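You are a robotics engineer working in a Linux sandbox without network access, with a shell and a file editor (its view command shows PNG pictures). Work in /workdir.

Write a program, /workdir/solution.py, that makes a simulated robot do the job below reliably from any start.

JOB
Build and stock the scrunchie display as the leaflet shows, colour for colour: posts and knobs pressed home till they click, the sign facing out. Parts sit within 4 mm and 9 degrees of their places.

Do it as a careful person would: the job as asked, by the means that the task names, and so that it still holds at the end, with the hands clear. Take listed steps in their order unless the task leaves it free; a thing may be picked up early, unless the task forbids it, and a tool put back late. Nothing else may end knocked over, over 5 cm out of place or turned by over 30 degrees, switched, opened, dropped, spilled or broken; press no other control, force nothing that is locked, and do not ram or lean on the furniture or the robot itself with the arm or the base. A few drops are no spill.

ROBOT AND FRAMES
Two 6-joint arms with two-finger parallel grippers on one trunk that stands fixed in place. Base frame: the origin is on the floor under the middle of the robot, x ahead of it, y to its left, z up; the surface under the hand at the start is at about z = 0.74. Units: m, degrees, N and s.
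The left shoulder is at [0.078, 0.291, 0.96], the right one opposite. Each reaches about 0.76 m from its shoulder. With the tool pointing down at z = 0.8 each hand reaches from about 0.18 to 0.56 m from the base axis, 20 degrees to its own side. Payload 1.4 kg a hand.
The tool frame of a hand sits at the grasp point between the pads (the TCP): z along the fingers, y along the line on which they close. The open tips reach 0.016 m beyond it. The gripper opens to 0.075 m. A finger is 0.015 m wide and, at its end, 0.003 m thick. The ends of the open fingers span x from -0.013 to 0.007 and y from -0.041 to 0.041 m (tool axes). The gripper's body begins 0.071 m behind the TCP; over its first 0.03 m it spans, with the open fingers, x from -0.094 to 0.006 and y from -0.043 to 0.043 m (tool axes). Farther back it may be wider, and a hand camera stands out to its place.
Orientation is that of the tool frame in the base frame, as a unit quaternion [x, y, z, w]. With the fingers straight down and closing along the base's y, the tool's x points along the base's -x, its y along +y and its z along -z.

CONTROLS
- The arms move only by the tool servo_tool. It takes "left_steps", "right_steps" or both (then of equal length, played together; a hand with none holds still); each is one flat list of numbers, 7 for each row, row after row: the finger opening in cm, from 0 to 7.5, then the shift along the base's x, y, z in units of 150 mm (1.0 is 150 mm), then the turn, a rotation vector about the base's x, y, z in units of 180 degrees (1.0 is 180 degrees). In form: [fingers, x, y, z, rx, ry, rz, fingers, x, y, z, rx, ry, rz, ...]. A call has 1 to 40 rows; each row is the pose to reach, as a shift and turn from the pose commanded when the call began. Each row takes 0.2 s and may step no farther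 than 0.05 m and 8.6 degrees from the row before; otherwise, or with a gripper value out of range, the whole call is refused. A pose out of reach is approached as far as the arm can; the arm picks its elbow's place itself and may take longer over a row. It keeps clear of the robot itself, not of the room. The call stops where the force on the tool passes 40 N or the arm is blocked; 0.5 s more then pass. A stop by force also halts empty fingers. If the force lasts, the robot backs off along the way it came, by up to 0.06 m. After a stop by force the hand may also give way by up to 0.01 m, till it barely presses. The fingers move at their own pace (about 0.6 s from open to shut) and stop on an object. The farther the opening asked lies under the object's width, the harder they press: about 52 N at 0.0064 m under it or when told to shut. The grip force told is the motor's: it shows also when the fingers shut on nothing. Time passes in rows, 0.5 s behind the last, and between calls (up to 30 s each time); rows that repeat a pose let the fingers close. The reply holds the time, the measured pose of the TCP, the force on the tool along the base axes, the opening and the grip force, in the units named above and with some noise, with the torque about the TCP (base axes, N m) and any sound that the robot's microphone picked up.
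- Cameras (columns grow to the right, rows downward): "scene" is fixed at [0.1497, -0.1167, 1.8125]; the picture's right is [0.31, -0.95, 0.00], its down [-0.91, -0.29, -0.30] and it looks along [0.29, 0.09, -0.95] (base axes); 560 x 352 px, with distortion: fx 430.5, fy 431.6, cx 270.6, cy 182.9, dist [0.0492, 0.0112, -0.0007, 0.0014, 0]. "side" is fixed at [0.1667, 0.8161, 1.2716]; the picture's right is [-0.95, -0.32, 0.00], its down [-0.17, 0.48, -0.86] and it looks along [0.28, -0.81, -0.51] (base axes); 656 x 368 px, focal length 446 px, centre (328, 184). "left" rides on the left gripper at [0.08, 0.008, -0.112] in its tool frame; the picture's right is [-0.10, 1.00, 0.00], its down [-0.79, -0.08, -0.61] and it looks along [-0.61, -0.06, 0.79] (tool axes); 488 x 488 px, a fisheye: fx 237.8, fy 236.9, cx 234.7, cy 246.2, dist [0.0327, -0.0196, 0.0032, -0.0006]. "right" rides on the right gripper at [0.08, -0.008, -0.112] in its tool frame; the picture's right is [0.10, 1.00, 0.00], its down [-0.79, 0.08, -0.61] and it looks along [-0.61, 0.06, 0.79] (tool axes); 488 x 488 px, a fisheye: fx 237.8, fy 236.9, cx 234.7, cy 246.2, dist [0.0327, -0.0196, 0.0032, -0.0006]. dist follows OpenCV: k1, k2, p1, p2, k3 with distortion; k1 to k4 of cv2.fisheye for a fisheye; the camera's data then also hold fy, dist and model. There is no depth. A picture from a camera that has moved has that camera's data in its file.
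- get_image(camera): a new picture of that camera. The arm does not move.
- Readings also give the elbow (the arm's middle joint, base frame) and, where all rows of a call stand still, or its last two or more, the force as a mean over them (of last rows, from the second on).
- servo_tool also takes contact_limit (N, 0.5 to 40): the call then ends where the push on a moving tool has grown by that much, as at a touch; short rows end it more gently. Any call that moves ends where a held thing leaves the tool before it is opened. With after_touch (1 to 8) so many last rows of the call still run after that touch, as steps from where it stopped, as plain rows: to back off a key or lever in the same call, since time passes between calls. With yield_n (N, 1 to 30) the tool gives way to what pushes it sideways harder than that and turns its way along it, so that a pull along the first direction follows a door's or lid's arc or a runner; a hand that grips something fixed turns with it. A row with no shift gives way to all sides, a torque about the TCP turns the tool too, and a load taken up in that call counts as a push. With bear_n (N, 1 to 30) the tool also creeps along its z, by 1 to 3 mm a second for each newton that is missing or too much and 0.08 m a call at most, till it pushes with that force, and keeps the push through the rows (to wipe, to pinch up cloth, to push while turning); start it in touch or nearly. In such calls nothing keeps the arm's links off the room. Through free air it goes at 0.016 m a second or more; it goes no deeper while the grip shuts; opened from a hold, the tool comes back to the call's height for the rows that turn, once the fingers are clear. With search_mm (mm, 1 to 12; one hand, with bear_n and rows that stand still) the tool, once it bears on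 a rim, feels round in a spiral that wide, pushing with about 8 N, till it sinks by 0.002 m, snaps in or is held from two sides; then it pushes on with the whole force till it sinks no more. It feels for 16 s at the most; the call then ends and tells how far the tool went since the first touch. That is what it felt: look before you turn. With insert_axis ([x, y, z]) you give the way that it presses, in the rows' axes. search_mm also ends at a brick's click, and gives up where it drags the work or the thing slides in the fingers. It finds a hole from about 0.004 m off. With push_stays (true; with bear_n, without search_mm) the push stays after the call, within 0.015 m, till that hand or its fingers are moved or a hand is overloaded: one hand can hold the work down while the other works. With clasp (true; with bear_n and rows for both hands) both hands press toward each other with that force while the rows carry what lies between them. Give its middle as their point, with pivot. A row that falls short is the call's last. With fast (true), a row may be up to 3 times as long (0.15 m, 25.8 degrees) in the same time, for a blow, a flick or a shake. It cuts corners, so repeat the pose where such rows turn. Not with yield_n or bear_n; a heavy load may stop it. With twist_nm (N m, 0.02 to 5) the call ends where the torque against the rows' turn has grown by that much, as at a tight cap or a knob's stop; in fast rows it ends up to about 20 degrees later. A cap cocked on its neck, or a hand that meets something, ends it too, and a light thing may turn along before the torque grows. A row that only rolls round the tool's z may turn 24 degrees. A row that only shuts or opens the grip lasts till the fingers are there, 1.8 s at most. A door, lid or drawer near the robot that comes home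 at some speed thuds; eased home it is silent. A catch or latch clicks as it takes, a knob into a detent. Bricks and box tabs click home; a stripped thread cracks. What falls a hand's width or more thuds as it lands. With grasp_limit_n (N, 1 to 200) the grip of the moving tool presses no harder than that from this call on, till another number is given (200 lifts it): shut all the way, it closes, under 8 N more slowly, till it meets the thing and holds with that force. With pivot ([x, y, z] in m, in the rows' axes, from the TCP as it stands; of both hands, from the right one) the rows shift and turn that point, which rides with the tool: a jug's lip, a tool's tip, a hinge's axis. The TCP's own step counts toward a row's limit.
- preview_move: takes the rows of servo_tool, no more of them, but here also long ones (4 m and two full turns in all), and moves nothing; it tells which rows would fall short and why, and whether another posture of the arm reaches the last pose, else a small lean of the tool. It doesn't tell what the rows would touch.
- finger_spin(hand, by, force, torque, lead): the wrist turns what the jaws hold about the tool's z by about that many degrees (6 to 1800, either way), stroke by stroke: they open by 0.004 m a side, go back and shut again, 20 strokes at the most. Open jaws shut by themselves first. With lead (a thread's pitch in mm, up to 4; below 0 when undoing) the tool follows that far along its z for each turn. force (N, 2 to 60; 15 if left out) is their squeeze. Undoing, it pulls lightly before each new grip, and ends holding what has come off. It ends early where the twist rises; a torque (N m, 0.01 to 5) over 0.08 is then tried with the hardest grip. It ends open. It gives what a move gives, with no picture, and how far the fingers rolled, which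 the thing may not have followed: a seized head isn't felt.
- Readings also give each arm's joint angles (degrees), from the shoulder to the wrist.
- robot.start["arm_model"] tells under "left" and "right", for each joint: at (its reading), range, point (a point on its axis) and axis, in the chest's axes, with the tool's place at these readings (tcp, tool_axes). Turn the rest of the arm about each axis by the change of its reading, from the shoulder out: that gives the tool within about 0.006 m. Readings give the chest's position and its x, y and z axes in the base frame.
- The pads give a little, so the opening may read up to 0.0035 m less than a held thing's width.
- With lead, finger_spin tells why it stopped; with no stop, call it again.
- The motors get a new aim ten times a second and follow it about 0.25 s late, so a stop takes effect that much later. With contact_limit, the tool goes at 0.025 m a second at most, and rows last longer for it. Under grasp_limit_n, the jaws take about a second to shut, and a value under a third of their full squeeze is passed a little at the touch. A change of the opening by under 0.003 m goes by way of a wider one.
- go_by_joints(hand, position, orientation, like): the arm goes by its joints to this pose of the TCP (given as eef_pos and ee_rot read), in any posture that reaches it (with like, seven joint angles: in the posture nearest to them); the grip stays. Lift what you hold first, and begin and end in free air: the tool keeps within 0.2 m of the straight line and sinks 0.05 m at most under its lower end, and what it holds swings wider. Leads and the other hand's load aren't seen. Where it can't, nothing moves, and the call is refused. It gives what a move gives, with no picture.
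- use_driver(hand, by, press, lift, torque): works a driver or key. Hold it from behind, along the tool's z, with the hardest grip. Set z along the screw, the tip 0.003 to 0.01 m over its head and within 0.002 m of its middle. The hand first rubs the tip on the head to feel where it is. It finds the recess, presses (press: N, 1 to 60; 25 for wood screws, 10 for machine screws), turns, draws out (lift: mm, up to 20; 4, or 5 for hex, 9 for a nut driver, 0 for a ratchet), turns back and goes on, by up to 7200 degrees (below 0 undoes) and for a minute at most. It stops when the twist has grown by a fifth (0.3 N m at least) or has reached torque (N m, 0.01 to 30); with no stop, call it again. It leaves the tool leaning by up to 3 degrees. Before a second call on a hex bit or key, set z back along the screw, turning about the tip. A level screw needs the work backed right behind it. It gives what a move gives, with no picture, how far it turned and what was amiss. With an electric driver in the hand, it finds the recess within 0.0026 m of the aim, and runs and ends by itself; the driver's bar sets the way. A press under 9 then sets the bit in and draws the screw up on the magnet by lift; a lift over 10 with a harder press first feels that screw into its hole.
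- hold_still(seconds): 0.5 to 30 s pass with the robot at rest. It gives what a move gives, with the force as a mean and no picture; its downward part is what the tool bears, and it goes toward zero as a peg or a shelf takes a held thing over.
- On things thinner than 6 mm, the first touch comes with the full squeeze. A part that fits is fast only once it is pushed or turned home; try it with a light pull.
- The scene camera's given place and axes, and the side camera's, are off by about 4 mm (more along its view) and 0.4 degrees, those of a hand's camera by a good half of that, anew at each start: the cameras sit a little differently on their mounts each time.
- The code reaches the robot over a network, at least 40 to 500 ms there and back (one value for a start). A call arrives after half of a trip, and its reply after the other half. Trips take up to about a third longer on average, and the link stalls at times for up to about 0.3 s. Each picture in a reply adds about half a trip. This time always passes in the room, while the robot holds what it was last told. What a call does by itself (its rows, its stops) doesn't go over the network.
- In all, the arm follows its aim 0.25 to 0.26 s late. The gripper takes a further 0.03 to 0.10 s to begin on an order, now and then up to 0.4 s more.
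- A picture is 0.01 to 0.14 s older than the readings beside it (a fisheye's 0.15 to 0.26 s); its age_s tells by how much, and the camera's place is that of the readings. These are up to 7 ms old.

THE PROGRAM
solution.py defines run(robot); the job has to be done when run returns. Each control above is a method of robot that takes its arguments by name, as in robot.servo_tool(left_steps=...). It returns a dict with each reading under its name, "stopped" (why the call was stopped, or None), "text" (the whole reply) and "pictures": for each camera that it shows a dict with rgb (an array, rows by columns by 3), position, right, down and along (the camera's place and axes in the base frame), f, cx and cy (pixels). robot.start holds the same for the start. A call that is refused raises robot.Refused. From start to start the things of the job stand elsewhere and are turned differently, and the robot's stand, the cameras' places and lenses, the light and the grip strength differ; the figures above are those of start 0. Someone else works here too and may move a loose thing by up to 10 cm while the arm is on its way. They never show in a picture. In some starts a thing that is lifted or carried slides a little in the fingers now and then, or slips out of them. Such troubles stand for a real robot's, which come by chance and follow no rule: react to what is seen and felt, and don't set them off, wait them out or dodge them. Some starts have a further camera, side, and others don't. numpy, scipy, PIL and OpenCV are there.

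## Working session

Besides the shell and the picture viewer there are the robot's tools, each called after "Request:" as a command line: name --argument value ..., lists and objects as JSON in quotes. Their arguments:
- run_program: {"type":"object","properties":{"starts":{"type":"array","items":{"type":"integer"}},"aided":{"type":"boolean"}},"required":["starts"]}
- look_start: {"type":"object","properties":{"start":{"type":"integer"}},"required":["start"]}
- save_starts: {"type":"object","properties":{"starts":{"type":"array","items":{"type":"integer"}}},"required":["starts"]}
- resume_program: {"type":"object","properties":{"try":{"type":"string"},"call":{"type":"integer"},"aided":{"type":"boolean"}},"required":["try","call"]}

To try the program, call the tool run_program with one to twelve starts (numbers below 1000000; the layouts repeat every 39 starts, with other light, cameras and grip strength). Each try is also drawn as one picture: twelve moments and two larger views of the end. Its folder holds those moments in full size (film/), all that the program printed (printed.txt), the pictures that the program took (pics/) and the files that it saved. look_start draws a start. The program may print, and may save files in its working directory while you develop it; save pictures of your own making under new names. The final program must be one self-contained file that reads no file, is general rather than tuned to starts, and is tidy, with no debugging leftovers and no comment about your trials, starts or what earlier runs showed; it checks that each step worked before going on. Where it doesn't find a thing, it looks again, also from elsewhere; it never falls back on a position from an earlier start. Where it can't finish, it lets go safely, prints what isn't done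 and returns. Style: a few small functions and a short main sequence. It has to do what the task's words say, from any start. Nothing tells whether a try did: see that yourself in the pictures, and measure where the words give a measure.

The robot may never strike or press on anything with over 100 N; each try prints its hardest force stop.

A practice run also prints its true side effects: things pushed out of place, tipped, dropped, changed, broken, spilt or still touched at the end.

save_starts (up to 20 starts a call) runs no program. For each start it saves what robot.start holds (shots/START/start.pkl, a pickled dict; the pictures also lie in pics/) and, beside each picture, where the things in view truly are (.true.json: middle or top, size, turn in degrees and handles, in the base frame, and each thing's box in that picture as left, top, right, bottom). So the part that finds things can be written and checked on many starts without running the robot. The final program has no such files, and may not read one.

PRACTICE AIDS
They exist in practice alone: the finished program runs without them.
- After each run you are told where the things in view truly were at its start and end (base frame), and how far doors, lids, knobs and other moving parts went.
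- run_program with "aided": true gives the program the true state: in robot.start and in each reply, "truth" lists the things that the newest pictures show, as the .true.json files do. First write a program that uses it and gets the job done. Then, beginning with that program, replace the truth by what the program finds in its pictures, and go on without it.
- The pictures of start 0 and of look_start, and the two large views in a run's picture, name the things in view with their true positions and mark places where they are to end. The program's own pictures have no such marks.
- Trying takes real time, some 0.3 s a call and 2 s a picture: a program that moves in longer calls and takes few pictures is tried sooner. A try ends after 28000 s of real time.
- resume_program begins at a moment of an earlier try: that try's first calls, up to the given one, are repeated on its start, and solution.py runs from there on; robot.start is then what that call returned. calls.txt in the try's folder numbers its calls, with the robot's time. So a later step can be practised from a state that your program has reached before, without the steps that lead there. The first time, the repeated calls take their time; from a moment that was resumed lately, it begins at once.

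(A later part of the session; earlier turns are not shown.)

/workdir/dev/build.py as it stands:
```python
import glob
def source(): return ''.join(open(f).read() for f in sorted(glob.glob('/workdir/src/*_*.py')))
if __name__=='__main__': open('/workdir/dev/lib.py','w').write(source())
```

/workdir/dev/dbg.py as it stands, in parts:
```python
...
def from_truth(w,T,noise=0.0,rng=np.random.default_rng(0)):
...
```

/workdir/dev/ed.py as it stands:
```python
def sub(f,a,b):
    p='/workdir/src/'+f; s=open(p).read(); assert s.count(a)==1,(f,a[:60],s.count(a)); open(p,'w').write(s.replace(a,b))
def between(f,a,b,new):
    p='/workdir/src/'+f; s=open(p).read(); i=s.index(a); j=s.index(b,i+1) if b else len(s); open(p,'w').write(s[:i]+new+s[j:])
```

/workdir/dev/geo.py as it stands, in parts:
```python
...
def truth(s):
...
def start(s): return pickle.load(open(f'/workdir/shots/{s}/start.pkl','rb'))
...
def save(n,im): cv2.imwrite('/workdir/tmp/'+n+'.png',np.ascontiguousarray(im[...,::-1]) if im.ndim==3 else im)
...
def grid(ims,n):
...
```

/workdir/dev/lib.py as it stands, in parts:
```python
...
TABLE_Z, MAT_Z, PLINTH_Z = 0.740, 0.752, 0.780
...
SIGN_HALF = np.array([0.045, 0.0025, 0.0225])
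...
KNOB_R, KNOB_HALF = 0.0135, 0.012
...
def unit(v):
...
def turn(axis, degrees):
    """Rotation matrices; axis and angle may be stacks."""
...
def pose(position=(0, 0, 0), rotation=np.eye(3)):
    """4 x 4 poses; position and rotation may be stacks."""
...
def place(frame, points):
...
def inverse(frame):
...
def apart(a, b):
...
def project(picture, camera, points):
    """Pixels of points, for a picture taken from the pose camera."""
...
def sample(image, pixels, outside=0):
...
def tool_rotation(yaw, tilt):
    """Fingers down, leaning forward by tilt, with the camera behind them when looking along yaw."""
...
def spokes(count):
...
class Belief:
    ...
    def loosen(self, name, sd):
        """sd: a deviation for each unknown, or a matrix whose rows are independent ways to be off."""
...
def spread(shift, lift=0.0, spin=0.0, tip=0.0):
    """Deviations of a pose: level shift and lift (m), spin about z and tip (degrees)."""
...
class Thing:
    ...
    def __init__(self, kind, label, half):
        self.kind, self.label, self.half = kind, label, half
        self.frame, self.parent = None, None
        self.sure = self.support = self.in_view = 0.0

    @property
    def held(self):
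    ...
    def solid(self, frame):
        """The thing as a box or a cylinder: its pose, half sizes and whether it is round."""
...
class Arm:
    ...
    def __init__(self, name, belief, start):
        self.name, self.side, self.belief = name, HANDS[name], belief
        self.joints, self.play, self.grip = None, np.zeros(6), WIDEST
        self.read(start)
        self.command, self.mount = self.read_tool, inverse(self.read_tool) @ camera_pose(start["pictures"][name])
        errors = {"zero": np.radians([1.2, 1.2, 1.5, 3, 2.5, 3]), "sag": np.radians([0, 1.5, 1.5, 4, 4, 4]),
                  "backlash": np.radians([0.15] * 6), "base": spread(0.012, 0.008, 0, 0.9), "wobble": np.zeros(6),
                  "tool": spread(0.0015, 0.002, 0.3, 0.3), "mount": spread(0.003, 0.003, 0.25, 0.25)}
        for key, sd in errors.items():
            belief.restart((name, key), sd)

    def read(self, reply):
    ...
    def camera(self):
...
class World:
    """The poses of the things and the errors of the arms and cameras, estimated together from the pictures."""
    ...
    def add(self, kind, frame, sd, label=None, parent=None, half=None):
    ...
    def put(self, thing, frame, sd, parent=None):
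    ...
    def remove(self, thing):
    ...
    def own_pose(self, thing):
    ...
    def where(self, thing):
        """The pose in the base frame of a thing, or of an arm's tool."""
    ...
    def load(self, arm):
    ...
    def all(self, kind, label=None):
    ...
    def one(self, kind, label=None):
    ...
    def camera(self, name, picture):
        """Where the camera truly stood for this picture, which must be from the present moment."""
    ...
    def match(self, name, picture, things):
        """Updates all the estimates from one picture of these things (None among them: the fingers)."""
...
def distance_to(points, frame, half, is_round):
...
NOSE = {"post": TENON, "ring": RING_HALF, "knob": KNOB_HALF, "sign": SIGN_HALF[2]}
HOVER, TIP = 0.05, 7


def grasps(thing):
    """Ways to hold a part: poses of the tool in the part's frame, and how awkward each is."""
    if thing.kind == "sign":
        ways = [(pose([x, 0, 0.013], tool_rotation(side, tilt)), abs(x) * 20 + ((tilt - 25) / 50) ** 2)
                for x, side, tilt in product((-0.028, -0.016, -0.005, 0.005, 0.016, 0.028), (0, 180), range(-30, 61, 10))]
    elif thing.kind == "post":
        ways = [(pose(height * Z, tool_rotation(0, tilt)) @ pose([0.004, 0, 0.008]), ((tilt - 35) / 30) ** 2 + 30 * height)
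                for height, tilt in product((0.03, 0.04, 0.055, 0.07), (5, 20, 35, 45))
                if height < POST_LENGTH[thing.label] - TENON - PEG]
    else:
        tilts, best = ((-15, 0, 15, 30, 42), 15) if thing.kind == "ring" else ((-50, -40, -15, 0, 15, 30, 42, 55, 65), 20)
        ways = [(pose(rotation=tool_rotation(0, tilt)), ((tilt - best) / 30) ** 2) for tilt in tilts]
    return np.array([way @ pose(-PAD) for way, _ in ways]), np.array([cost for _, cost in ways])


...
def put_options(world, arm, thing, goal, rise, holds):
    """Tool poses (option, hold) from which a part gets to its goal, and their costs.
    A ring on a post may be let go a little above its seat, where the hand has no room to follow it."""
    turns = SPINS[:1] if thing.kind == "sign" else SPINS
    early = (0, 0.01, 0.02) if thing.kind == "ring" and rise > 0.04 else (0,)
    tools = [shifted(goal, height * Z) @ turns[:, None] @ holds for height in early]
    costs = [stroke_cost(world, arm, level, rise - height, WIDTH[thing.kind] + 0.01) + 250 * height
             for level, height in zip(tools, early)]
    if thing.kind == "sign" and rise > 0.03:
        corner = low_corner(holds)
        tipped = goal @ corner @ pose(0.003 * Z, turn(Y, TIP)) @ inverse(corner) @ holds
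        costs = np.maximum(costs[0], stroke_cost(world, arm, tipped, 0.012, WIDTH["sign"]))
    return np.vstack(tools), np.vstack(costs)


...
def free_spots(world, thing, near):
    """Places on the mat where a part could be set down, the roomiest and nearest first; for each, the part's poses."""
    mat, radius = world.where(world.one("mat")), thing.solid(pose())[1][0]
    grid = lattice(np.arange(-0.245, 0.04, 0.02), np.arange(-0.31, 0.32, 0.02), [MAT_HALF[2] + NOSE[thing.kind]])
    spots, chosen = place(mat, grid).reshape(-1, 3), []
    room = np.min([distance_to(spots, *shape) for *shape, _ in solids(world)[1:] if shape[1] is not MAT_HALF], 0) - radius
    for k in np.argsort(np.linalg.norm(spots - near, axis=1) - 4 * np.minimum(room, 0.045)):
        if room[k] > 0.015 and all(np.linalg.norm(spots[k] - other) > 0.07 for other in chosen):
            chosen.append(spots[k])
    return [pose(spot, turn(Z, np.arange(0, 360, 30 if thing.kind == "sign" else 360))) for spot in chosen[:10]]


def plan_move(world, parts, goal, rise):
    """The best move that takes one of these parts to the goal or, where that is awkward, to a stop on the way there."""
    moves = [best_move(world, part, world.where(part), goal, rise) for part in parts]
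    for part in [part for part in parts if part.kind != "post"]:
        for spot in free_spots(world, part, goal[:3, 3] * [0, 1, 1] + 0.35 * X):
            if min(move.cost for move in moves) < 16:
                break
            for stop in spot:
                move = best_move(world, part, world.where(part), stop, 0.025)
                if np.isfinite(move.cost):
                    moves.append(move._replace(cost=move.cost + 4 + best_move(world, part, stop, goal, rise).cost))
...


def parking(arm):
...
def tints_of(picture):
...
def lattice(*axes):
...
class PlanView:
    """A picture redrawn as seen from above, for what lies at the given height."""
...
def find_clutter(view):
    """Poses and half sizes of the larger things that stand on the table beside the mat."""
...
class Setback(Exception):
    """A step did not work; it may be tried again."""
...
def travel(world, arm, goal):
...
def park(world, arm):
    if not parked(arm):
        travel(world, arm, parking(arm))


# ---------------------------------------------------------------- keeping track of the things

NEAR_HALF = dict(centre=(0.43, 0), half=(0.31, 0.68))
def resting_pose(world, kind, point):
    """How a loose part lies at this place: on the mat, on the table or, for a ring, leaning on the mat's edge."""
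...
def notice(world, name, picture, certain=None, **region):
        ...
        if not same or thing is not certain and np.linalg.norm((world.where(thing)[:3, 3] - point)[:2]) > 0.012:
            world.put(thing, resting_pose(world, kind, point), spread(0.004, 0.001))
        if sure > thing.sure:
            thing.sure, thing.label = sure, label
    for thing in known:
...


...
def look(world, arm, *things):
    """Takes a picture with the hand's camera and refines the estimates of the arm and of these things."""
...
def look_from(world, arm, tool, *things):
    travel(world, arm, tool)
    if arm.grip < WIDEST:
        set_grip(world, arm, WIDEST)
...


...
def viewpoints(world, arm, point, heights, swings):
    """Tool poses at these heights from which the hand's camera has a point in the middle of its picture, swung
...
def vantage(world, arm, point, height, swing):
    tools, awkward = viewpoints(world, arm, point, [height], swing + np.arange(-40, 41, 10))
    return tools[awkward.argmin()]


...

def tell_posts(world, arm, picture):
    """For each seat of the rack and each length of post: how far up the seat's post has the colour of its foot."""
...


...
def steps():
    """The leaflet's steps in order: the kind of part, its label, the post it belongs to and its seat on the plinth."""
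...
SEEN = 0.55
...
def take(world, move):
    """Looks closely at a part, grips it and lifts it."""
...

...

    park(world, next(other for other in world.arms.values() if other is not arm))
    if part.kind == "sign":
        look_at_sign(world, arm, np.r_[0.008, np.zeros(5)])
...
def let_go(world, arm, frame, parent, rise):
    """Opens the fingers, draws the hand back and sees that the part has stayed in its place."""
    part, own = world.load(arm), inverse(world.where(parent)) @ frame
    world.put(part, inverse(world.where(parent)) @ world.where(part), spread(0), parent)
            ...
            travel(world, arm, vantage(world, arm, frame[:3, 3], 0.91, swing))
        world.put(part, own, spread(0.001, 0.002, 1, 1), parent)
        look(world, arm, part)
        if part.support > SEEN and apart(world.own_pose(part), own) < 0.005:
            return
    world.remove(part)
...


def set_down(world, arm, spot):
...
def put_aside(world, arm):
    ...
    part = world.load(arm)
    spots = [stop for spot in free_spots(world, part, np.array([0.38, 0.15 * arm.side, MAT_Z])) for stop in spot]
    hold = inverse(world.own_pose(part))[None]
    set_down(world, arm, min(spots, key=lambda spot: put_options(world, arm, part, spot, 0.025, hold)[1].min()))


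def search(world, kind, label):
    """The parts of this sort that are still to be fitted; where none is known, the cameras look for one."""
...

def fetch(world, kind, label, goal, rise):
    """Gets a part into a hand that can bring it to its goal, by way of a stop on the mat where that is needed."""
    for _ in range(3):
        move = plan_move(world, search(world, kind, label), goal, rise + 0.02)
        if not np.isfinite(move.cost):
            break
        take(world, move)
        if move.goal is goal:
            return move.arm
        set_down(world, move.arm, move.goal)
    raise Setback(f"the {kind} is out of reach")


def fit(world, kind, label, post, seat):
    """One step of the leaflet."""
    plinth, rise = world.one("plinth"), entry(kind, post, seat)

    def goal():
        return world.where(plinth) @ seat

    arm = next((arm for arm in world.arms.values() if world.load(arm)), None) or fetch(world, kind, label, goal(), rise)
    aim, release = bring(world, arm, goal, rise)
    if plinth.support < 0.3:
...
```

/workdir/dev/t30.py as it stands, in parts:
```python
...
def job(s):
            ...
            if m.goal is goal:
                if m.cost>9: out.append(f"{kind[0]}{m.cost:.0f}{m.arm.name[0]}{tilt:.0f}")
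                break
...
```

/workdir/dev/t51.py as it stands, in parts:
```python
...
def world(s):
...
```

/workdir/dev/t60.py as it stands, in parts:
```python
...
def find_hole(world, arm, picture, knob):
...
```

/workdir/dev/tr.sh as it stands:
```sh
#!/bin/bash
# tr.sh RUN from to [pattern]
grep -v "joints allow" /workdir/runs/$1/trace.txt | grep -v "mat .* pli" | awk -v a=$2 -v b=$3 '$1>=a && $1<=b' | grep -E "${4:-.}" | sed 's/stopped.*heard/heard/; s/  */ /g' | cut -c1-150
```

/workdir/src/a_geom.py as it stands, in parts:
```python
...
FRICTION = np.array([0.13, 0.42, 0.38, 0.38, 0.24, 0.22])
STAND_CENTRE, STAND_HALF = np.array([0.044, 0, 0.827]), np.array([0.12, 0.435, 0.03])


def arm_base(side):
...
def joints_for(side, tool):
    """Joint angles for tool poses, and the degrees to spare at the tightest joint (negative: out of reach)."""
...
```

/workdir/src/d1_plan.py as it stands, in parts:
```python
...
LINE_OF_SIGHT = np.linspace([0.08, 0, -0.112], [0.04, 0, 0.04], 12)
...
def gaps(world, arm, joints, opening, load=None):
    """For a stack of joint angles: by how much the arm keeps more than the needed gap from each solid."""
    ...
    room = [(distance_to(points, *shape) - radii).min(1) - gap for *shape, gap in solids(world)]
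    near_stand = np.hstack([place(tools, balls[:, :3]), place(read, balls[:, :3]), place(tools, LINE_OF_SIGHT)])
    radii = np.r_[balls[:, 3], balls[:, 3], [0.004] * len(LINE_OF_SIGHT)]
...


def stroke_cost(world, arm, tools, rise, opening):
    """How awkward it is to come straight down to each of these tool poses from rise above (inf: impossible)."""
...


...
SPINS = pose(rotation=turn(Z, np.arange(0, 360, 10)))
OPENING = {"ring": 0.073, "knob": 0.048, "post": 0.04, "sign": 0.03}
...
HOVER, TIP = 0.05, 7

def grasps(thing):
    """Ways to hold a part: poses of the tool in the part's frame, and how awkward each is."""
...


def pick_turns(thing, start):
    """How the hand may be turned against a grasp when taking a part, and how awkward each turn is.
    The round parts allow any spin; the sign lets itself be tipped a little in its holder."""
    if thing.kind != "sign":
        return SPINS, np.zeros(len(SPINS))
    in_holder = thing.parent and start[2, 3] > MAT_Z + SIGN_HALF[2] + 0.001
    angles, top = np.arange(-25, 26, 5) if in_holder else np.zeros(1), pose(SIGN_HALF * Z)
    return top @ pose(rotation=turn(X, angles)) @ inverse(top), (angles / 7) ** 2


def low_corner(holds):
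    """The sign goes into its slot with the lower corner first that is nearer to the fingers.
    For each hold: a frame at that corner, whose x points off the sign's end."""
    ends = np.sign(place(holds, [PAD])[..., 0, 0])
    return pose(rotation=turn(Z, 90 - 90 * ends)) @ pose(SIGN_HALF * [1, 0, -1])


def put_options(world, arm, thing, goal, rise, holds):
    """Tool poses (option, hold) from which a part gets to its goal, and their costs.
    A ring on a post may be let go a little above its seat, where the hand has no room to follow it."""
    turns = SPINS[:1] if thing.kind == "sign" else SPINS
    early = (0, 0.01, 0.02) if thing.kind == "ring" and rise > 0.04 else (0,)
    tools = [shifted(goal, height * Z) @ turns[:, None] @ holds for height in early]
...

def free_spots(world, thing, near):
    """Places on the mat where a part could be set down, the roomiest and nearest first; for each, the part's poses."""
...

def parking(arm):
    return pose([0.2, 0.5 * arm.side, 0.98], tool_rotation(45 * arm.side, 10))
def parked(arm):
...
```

View /workdir/tmp/a.png

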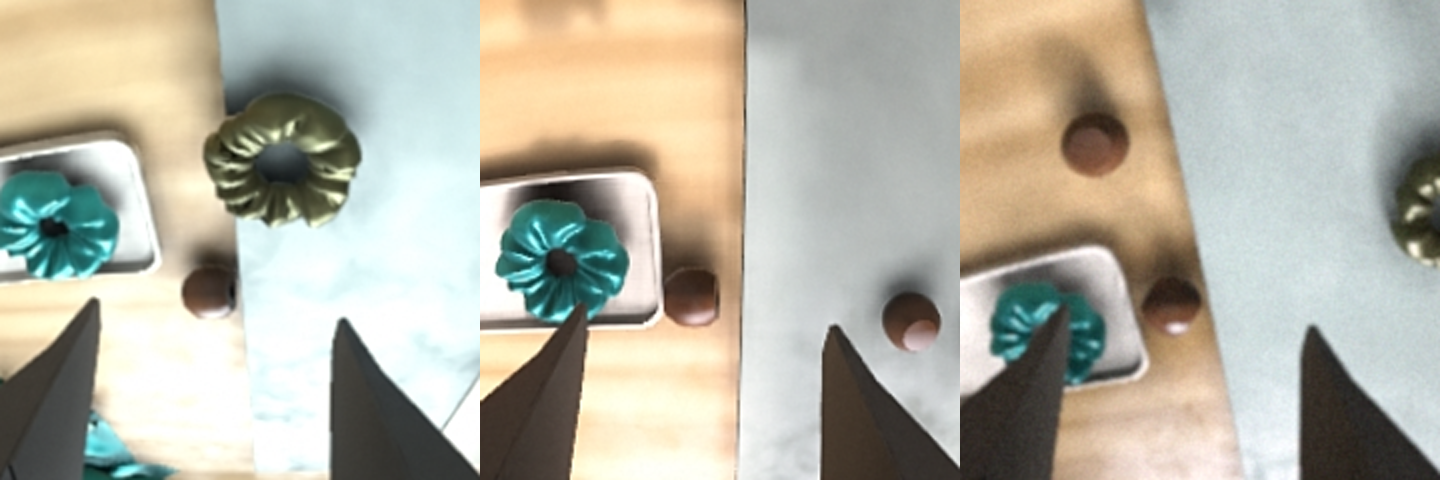

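```bash
cd /workdir/dev; export OMP_NUM_THREADS=1 OPENBLAS_NUM_THREADS=1; python - <<'E'
from ed import *
sub('c_world.py','        self.sure = self.support = self.in_view = 0.0\n','        self.sure = self.support = self.in_view = 0.0\n        self.maybe_lying = kind == "knob"\n')
sub('d1_plan.py','''        tilts, best = ((-15, 0, 15, 30, 42), 15) if thing.kind == "ring" else ((-50, -40, -15, 0, 15, 30, 42, 55, 65), 20)
        ways = [(pose(rotation=tool_rotation(0, tilt)), ((tilt - best) / 30) ** 2) for tilt in tilts]
''','''        tilts = (-15, 0, 15, 30, 42) + (-85, -70, -55, -40, -30, 55, 70, 85) * (thing.kind == "knob")
        ways = [(pose(rotation=tool_rotation(0, tilt)), min(((tilt - 17) / 30) ** 2, 3)) for tilt in tilts]
''')
sub('d1_plan.py','''    """Places on the mat where a part could be set down, the roomiest and nearest first; for each, the part's poses."""''','''    """Places on the mat where a part could be set down, the roomiest and nearest first."""''')
sub('d1_plan.py','''    return [pose(spot, turn(Z, np.arange(0, 360, 30 if thing.kind == "sign" else 360))) for spot in chosen[:10]]
''','''    return chosen[:10]


def lying(world, thing):
    return not thing.held and world.where(thing)[2, 2] < 0.5


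def ways_to_rest(world, thing):
    """The rotations in which a part could be set down as it is."""
    if thing.kind == "sign" or lying(world, thing):
        return turn(Z, np.arange(0, 360, 30)) @ turn(Y, KNOB_TIP * lying(world, thing))
    return [np.eye(3)]
''')
sub('d1_plan.py','for stop in spot:','for stop in (pose(spot, rotation) for rotation in ways_to_rest(world, part)):')
sub('d1_plan.py','HOVER, TIP = 0.05, 7\n','HOVER, SIGN_TIP = 0.05, 7\nKNOB_TIP = 80  # a lying knob is turned by this much to stand it up; it falls the rest of the way onto its base\n')
sub('d1_plan.py','turn(Y, TIP)','turn(Y, SIGN_TIP)')
p='/workdir/src/f_job.py'; s=open(p).read().replace(', TIP)',', SIGN_TIP)'); open(p,'w').write(s)
sub('f_job.py','''    spots = [stop for spot in free_spots(world, part, np.array([0.38, 0.15 * arm.side, MAT_Z])) for stop in spot]
''','''    spots = [pose(spot, rotation) for spot in free_spots(world, part, np.array([0.38, 0.15 * arm.side, MAT_Z]))
             for rotation in ways_to_rest(world, part)]
''')
between('f_job.py','def fetch','def fit','''def fetch(world, kind, label, goal, rise):
    """Gets a part into a hand that can bring it to its goal, by way of stops on the mat where these are needed."""
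    for _ in range(8):
        parts = search(world, kind, label)
        for knob in [part for part in parts if part.maybe_lying]:
            look_round(world, knob)
        fallen = [part for part in parts if lying(world, part)]
        if fallen:
            spot = free_spots(world, fallen[0], world.where(fallen[0])[:3, 3] * [0, 0.5, 1] + 0.38 * X)[0]
            move = plan_move(world, fallen[:1], pose(spot), 0.025)
        else:
            move = plan_move(world, parts, goal, rise + 0.02)
        if not np.isfinite(move.cost):
            break
        take(world, move)
        if move.goal is goal:
            return move.arm
        set_down(world, move.arm, move.goal)
    raise Setback(f"the {kind} is out of reach")


''')
sub('f_job.py','''        world.put(part, own, spread(0.001, 0.002, 1, 1), parent)
        look(world, arm, part)
        if part.support > SEEN and apart(world.own_pose(part), own) < 0.005:
''','''        world.put(part, own, spread(leeway / 4, 0.002, 1, 1), parent)
        look(world, arm, part)
        if part.support > SEEN and apart(world.own_pose(part), own) < leeway:
''')
sub('f_job.py','part, own = world.load(arm), inverse(world.where(parent)) @ frame','part, own, leeway = world.load(arm), inverse(world.where(parent)) @ frame, 0.005 if parent else 0.01')
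sub('f_job.py','''    park(world, next(other for other in world.arms.values() if other is not arm))
''','''    make_room(world, arm)
''')
sub('e1_move.py','''        travel(world, arm, parking(arm))''','''        travel(world, arm, parking(arm))


def make_room(world, arm):
    park(world, next(other for other in world.arms.values() if other is not arm))''')
sub('e2_watch.py','''    travel(world, arm, tool)
''','''    make_room(world, arm)
    travel(world, arm, tool)
''')
sub('e2_watch.py','''            world.put(thing, resting_pose(world, kind, point), spread(0.004, 0.001))
''','''            world.put(thing, resting_pose(world, kind, point), spread(0.004, 0.001))
            thing.maybe_lying = kind == "knob"
''')
sub('e2_watch.py','''    tools, awkward = viewpoints(world, arm, point, [height], swing + np.arange(-40, 41, 10))
    return tools[awkward.argmin()]''','''    tools, awkward = viewpoints(world, arm, point, height + np.array([0, 0.04, 0.08]), swing + np.arange(-40, 41, 10))
    return tools[np.argmin(awkward + 100 * tools[:, 2, 3])]''')
sub('e2_watch.py','def tell_posts','''def find_hole(picture, camera, centre):
    """How much darker than the base round it a lying knob's hole shows at best, and the knob's yaw for that."""
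    yaws, tips = lattice(np.arange(0, 360, 5), np.arange(80, 121, 8)).reshape(-1, 2).T
    frames = pose(centre, turn(Z, yaws) @ turn(Y, tips))
    base = np.vstack([spokes(12) * 0.002, spokes(12) * 0.0068]) - KNOB_HALF * Z
    light = sample(tints_of(picture), project(picture, camera, place(frames, base)))[..., 2]
    depth = np.sort(light[:, 12:], 1)[:, :3].mean(1) - light[:, :12].mean(1)
    depth *= frames[:, :3, 2] @ unit(centre - camera[:3, 3]) > 0.35
    return depth.max(), yaws[depth.argmax()]


def look_round(world, knob):
    """Looks at a knob from all sides: if its hole shows, it lies on its side."""
    arm, finds = world.arms["left" if world.where(knob)[1, 3] > 0 else "right"], []
    for swing in (-110, -40, 40, 110):
        world.belief.loosen(knob, spread(0.001, 0.0005))
        picture = look_from(world, arm, vantage(world, arm, world.where(knob)[:3, 3], 0.81, swing), knob)
        finds.append(find_hole(picture, arm.camera(), world.where(knob)[:3, 3]))
    (depth, yaw), knob.maybe_lying = max(finds), False
    if depth > 0.4:
        world.put(knob, pose(world.where(knob)[:3, 3], turn(Z, yaw) @ turn(Y, KNOB_TIP)), spread(0.001, 0.001))


def tell_posts''')
E
python build.py; cat > t61.py <<'E'
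from dbg import *
import lib,sys,time
from multiprocessing import Pool
def ang(h): return np.degrees(np.arctan2(-h[2,0],-h[2,2]))
def job(a):
    s,az=a; out=f'{s} az{az}'
    class F: start=geo.start(s)
    w=World(F); T=geo.truth(s); from_truth(w,T); pl=w.one('plinth')
    for fr,h in find_clutter(PlanView(w,'scene',F.start['pictures']['scene'],0.75)): w.add('clutter',fr,spread(0),half=h)
    for t in [t for t in w.things if t.kind in ('ring','post')]: w.remove(t)
    for kind,label,post,seat in list(steps())[:-4]: w.add(kind,seat,spread(0.0005),label,pl)
    t=max([t for t in T if 'knob' in t['name']],key=lambda t:t['tilt']); k=min(w.all('knob'),key=lambda k:np.linalg.norm(w.where(k)[:3,3]-t['centre']))
    w.put(k,pose(t['centre'],turn(Z,az+180)@turn(Y,KNOB_TIP)),spread(0.001))
    for leg in range(3):
        if not lying(w,k): break
        t0=time.time(); spot=free_spots(w,k,w.where(k)[:3,3]*[0,0.5,1]+0.38*X)[0]; m=plan_move(w,[k],pose(spot),0.025); P=w.where(k)@m.turn@m.hold
        out+=f"\n   cost {m.cost:.1f} {m.arm.name} hold {ang(m.hold):.0f} toolz {P[:3,2].round(2)} y {P[:3,1].round(2)} to {m.goal[:2,3].round(2)} up {m.goal[2,2]:.1f} t{time.time()-t0:.0f}"
        if not np.isfinite(m.cost): break
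        w.put(k,m.goal,spread(0.001))
    return out
with Pool(2) as p: print('\n'.join(p.map(job,((24,100),(35,95),(36,50),(35,85)))))
E
python t61.py
```

```text
24 az100
   cost 22.3 right hold -85 toolz [ 0.19 -0.05 -0.98] y [-0.96 -0.2  -0.17] to [ 0.35 -0.19] up 0.2 t31
   cost 4.8 right hold 42 toolz [ 0.31 -0.53 -0.79] y [-0.87 -0.5   0.  ] to [ 0.37 -0.11] up 1.0 t0
35 az95
   cost inf left hold -15 toolz [-0.09  0.99  0.09] y [1.   0.09 0.  ] to [ 0.39 -0.18] up 1.0 t9
36 az50
   cost 52.1 right hold -30 toolz [ 0.75  0.4  -0.53] y [-0.66  0.41 -0.63] to [ 0.38 -0.26] up 1.0 t38
35 az85
   cost 33.7 right hold -85 toolz [-0.18 -0.07 -0.98] y [-0.98  0.12  0.17] to [ 0.25 -0.28] up 0.2 t35
   cost 4.7 right hold 42 toolz [ 0.    0.62 -0.79] y [ 1. -0.  0.] to [ 0.39 -0.14] up 1.0 t0
```

```bash
cd /workdir/dev; export OMP_NUM_THREADS=1 OPENBLAS_NUM_THREADS=1; cat > t62.py <<'E'
from dbg import *
from geo import save,grid
ims=[]
for s,n in ((24,'053'),(35,'035'),(36,'035')):
    w,name,pic,T=pickle.load(open(f'../runs/016_start{s}/snap/{n}_right.pkl','rb')); t=max([t for t in geo.truth(s) if 'knob' in t['name']],key=lambda t:t['tilt'])
    k=min(w.all('knob'),key=lambda k:np.linalg.norm(w.where(k)[:3,3]-t['centre'])); w.match(name,pic,[None,w.one('mat'),w.one('plinth'),w.one('rack')]); w.match(name,pic,[k])
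    c=w.where(k)[:3,3]; g=c*[1,1,0]+lattice(np.linspace(0.1,-0.1,460),np.linspace(0.06,-0.14,460),[0.75]); im=sample(pic['rgb'],project(pic,w.arms[name].camera(),g))
    for b in w.all('clutter'):
        P=place(w.where(b),np.array([[1,1,0],[1,-1,0],[-1,-1,0],[-1,1,0]])*b.half)-c
        cv2.polylines(im,[np.c_[(0.06-P[:,1])*2300,(0.1-P[:,0])*2300].astype(np.int32)],True,(255,0,0),1)
        print(s,'dist',distance_to(c,*b.solid(w.where(b))).round(4),b.half.round(3))
    ims.append(im)
save('a',grid(ims,3))
E
python t62.py
```

```text
24 dist 0.7668 [0.084 0.093 0.025]
24 dist 0.0267 [0.082 0.037 0.025]
35 dist 0.7776 [0.094 0.085 0.025]
35 dist 0.0129 [0.083 0.036 0.025]
36 dist 0.832 [0.037 0.014 0.025]
36 dist 0.7746 [0.084 0.095 0.025]
36 dist 0.0227 [0.083 0.037 0.025]
```

View /workdir/tmp/a.png

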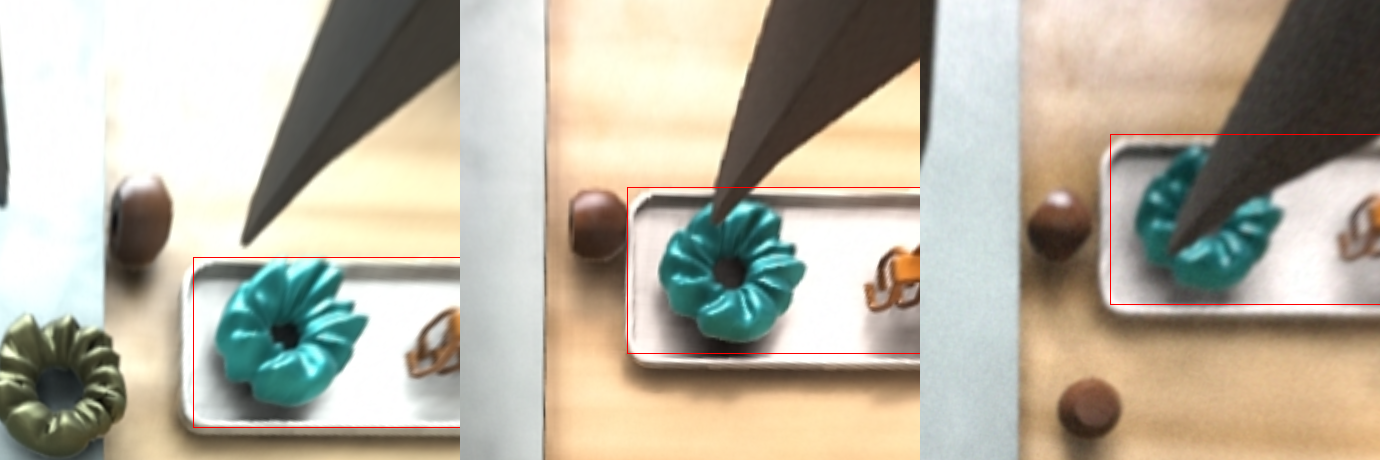

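```bash
cd /workdir/dev; export OMP_NUM_THREADS=1 OPENBLAS_NUM_THREADS=1; python - <<'E'
from ed import *
between('d1_plan.py','def pick_turns','def low_corner','''def pick_turns(thing, start):
    """How the hand may be turned against a grasp when taking a part at start, and how awkward each turn is. The round
    parts allow any spin, a lying knob may be taken a little askew, and the sign lets itself be tipped in its holder."""
    if thing.kind == "sign":
        in_holder = thing.parent and start[2, 3] > MAT_Z + SIGN_HALF[2] + 0.001
        angles, top = np.arange(-25, 26, 5) if in_holder else np.zeros(1), pose(SIGN_HALF * Z)
        return top @ pose(rotation=turn(X, angles)) @ inverse(top), (angles / 7) ** 2
    angles = np.arange(-36, 37, 12) if lying(start) else np.zeros(1)
    turns = pose(rotation=turn(start[2, :3], angles))[:, None] @ SPINS
    return turns.reshape(-1, 4, 4), np.repeat((angles / 10) ** 2, len(SPINS))


def pick_costs(world, thing, start):
    """The cost of taking a part at start, for each arm, turn and hold."""
    (holds, awkward), (turns, strain) = grasps(thing), pick_turns(thing, start)
    picks = start @ turns[:, None] @ holds
    slanting = 8 * abs(picks[..., 2, 1]) * (thing.kind != "sign")
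    return np.array([stroke_cost(world, arm, picks, HOVER, OPENING[thing.kind]) + 0.7 * parked(arm)
                     for arm in world.arms.values()]) + strain[:, None] + awkward + slanting


''')
between('d1_plan.py','Move = ','def free_spots','''def put_costs(world, thing, goal, rise):
    """The cost of lowering a part by rise to its goal, for each arm and hold."""
    holds = grasps(thing)[0]
    return np.array([put_options(world, arm, thing, goal, rise, holds)[1].min(0, keepdims=True) for arm in world.arms.values()])


''')
between('d1_plan.py','def lying','def parking','''def ways_to_rest(thing, frame):
    """The rotations in which a part that has this pose could be set down without being turned over."""
    if thing.kind == "sign" or lying(frame):
        return turn(Z, np.arange(0, 360, 30)) @ turn(Y, KNOB_TIP * lying(frame))
    return [np.eye(3)]


Move = namedtuple("Move", "cost thing arm turn hold goal")


def cheapest_move(world, thing, goal, costs):
    arm, spin, hold = np.unravel_index(costs.argmin(), costs.shape)
    return Move(costs.min(), thing, list(world.arms.values())[arm], pick_turns(thing, world.where(thing))[0][spin],
                grasps(thing)[0][hold], goal)


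def plan_move(world, parts, goal, rise):
    """The best move that takes one of these parts to the goal or, where that is awkward, to a stop on the way there."""
    putting = put_costs(world, parts[0], goal, rise)
    picking = {part: pick_costs(world, part, world.where(part)) for part in parts}
    moves = [cheapest_move(world, part, goal, picking[part] + putting) for part in parts]
    for part in [part for part in parts if part.kind != "post"]:
        for spot in free_spots(world, part, goal[:3, 3] * [0, 1, 1] + 0.35 * X):
            if min(move.cost for move in moves) < max(16, picking[part].min() + 11) or picking[part].min() == np.inf:
                break
            for stop in (pose(spot, rotation) for rotation in ways_to_rest(part, world.where(part))):
                costs = picking[part] + put_costs(world, part, stop, 0.025) + 4
                if np.isfinite(costs.min()):
                    moves.append(cheapest_move(world, part, stop, costs + np.min(pick_costs(world, part, stop) + putting)))
    return min(moves, key=lambda move: move.cost)


''')
sub('d1_plan.py','def grasps(thing):','''def lying(frame):
    return frame[2, 2] < 0.5


def grasps(thing):''')
sub('f_job.py','for rotation in ways_to_rest(world, part)]','for rotation in ways_to_rest(part, pose())]')
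sub('f_job.py','if lying(world, part)]','if lying(world.where(part))]')
sub('f_job.py','''        set_down(world, move.arm, move.goal)
''','''        set_down(world, move.arm, move.goal)
        move.thing.maybe_lying = bool(fallen)
''')
E
python build.py; sed -i 's/lying(w,k)/lying(w.where(k))/' t61.py; python t61.py; python t56.py | grep RELAY
```

```text
24 az100
   cost 22.3 right hold -85 toolz [ 0.19 -0.05 -0.98] y [-0.96 -0.2  -0.17] to [ 0.35 -0.19] up 0.2 t12
   cost 4.8 right hold 42 toolz [ 0.31 -0.53 -0.79] y [-0.87 -0.5   0.  ] to [ 0.37 -0.11] up 1.0 t2
35 az95
   cost 26.0 right hold -85 toolz [-0.18 -0.06 -0.98] y [-0.97  0.15  0.17] to [ 0.35 -0.18] up 0.2 t12
   cost 4.8 right hold 42 toolz [ 0.31 -0.53 -0.79] y [-0.87 -0.5   0.  ] to [ 0.33 -0.1 ] up 1.0 t2
36 az50
   cost 32.4 right hold -70 toolz [ 0.01  0.17 -0.98] y [-1.    0.07  0.  ] to [ 0.36 -0.26] up 0.2 t13
   cost 4.8 right hold 42 toolz [ 0.    0.62 -0.79] y [ 1. -0.  0.] to [ 0.44 -0.26] up 1.0 t1
35 az85
   cost 32.6 right hold -85 toolz [-0.03 -0.08 -1.  ] y [-0.96  0.29  0.  ] to [ 0.35 -0.18] up 0.2 t13
   cost 4.8 right hold 42 toolz [ 0.31 -0.53 -0.79] y [-0.87 -0.5   0.  ] to [ 0.33 -0.1 ] up 1.0 t2
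2: RELAY c8 r lean 0 tilt 50 x -5 to [ 0.3  -0.02] -90 t4 c3 r lean 0 tilt -10 x -28 c3 r lean 0 tilt -10 x -28
14: RELAY c8 r lean 5 tilt -10 x -5 to [0.34 0.  ] 60 t3 c2 r lean 0 tilt 40 x -28 c2 r lean 0 tilt 40 x -28
29: RELAY c27 r lean 25 tilt 50 x 28 to [0.4  0.33] -120 t1 c4 l lean 0 tilt 30 x 28 c4 l lean 0 tilt 30 x 28
35: RELAY c7 r lean 0 tilt -10 x 5 to [0.27 0.06] 90 t3 c2 r lean 0 tilt 40 x -28 c2 r lean 0 tilt 40 x -28
```

```bash
cd /workdir/dev; export OMP_NUM_THREADS=1 OPENBLAS_NUM_THREADS=1; sed -i 's/if m.cost>9: out/if m.cost>13: out/; s/0.755/0.75/' t30.py; time python t30.py | tr '\n' '|'
```

```text
0:  t10|1:  t7|2: relay-s8 t12|3:  t8|4:  t8|5:  t10|6: **ring[0.19 0.05]** r35r-15 t10|7:  t8|8:  t9|9: s16l50 t7|10:  t6|11:  t8|12:  t9|13:  t8|14: relay-s8 t11|15:  t10|16:  t9|17:  t6|18:  t10|19:  t8|20:  t10|21:  t8|22:  t6|23:  t10|24: k19r42 t7|25:  t6|26:  t9|27:  t9|28:  t8|29: relay-s25 t7|30:  t7|31:  t9|32:  t12|33:  t9|34:  t8|35: relay-s7 t12|36:  t9|37:  t6|38: s14r10 t11|
real	2m51.838s
user	5m22.990s
sys	0m1.619s
```

```bash
cd /workdir/dev; export OMP_NUM_THREADS=1 OPENBLAS_NUM_THREADS=1; python - <<'E'
from ed import *
between('d1_plan.py','    near_stand = np.hstack','def stroke_cost','''    hand, sight = np.hstack([place(tools, balls[:, :3]), place(read, balls[:, :3])]), place(tools, LINE_OF_SIGHT)
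    room += [(distance_to(hand, *STAND) - np.tile(balls[:, 3], 2)).min(1) - 0.004,
             np.maximum(distance_to(sight, *STAND).min(1) - 0.008, -0.0005)]
    return np.stack(room, 1)


''')
sub('a_geom.py','STAND_CENTRE, STAND_HALF = np.array([0.044, 0, 0.827]), np.array([0.12, 0.435, 0.03])\n','STAND_CENTRE, STAND_HALF = np.array([0.044, 0, 0.827]), np.array([0.12, 0.435, 0.03])\nSTAND = pose(STAND_CENTRE), STAND_HALF, False\n')
E
python build.py; cat > t63.py <<'E'
from dbg import *
class F: start=geo.start(6)
w=World(F); from_truth(w,geo.truth(6)); pl=w.where(w.one('plinth')); print(pl[:3,3])
for r in w.all('ring')+w.all('knob'):
    if w.where(r)[0,3]<0.25:
        c=pick_costs(w,r,w.where(r))
        for a in (0,1):
            i,j=np.unravel_index(c[a].argmin(),c[a].shape); P=w.where(r)@SPINS[i]@grasps(r)[0][j]; arm=list(w.arms.values())[a]; J,sp=arm.joints_for(P[None])
            print(r.kind,r.label,w.where(r)[:3,3].round(3),arm.name,c[a].min().round(1),'z',P[:3,2].round(2),'x',P[:3,0].round(2),sp.round(),gaps(w,arm,J,0.073)[0,-2:].round(4))
E
python t63.py; grep -n "STAND" ../src/*.py | cut -c1-120; ./tr.sh 013_start6 0 400 "PRINT|text" | head; grep -h "^\[" ../runs/016_start24/printed.txt | cut -c1-300
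```

```text
[ 0.322 -0.02   0.766]
ring green [0.191 0.046 0.762] left 12.5 z [ 0.  0. -1.] x [-1.  0. -0.] [50.] [ 0.0077 -0.0005]
ring green [0.191 0.046 0.762] right 12.6 z [ 0.  0. -1.] x [-1.  0. -0.] [39.] [ 0.0077 -0.0005]
ring cream [ 0.231 -0.361  0.762] left inf z [-0.26  0.   -0.97] x [-0.97  0.    0.26] [-86.] [ 0.0021 -0.0005]
ring cream [ 0.231 -0.361  0.762] right 3.9 z [ 0. -0. -1.] x [-0.5   0.87 -0.  ] [27.] [0.0096 0.0221]
ring gold [ 0.202 -0.156  0.762] left 12.6 z [ 0. -0. -1.] x [-0.98  0.17 -0.  ] [16.] [ 0.0077 -0.0005]
ring gold [ 0.202 -0.156  0.762] right 12.4 z [ 0.  0. -1.] x [-0.94 -0.34 -0.  ] [33.] [ 0.0077 -0.0005]
ring gold [0.234 0.217 0.762] left 3.6 z [ 0. -0. -1.] x [-0.5   0.87 -0.  ] [30.] [0.0126 0.0251]
ring gold [0.234 0.217 0.762] right 4.9 z [ 0.    0.5  -0.87] x [-0.   -0.87 -0.5 ] [25.] [0.0035 0.062 ]
../src/a_geom.py:120:STAND_CENTRE, STAND_HALF = np.array([0.044, 0, 0.827]), np.array([0.12, 0.435, 0.03])
../src/a_geom.py:121:STAND = pose(STAND_CENTRE), STAND_HALF, False
../src/d1_plan.py:62:    room += [(distance_to(hand, *STAND) - np.tile(balls[:, 3], 2)).min(1) - 0.004,
../src/d1_plan.py:63:             np.maximum(distance_to(sight, *STAND).min(1) - 0.008, -0.0005)]
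../src/d2_find.py:47:        front, _, top = STAND_CENTRE + STAND_HALF
../src/f_job.py:22:STANDING = np.r_[0.004, 0.001, 0.005, np.radians([1, 4, 0.5])]
../src/f_job.py:193:        look_at_sign(world, arm, STANDING)
[ 0.624 -0.396  0.752]
[0.2118, -0.1953, 0.829] None ["right hand out of reach, approached as far as the arm can: row 3 (row 3: the arm would meet the robot's body; short by 0.023 m and 0.0 degrees)", "right joints allow a turn about the tool's z of: [110.0, 0.0]"]
[0.2118, -0.1953, 0.8289] None ["right joints allow a turn about the tool's z of: [110.0, 0.0]"]
[0.2625, -0.1947, 0.8302] None ["right joints allow a turn about the tool's z of: [160.0, -90.0]"]
[0.3638, -0.1959, 0.8303] None ["right joints allow a turn about the tool's z of: [160.0, -80.0]"]grep: /workdir/runs/013_start6/trace.txt: No such file or directory
```

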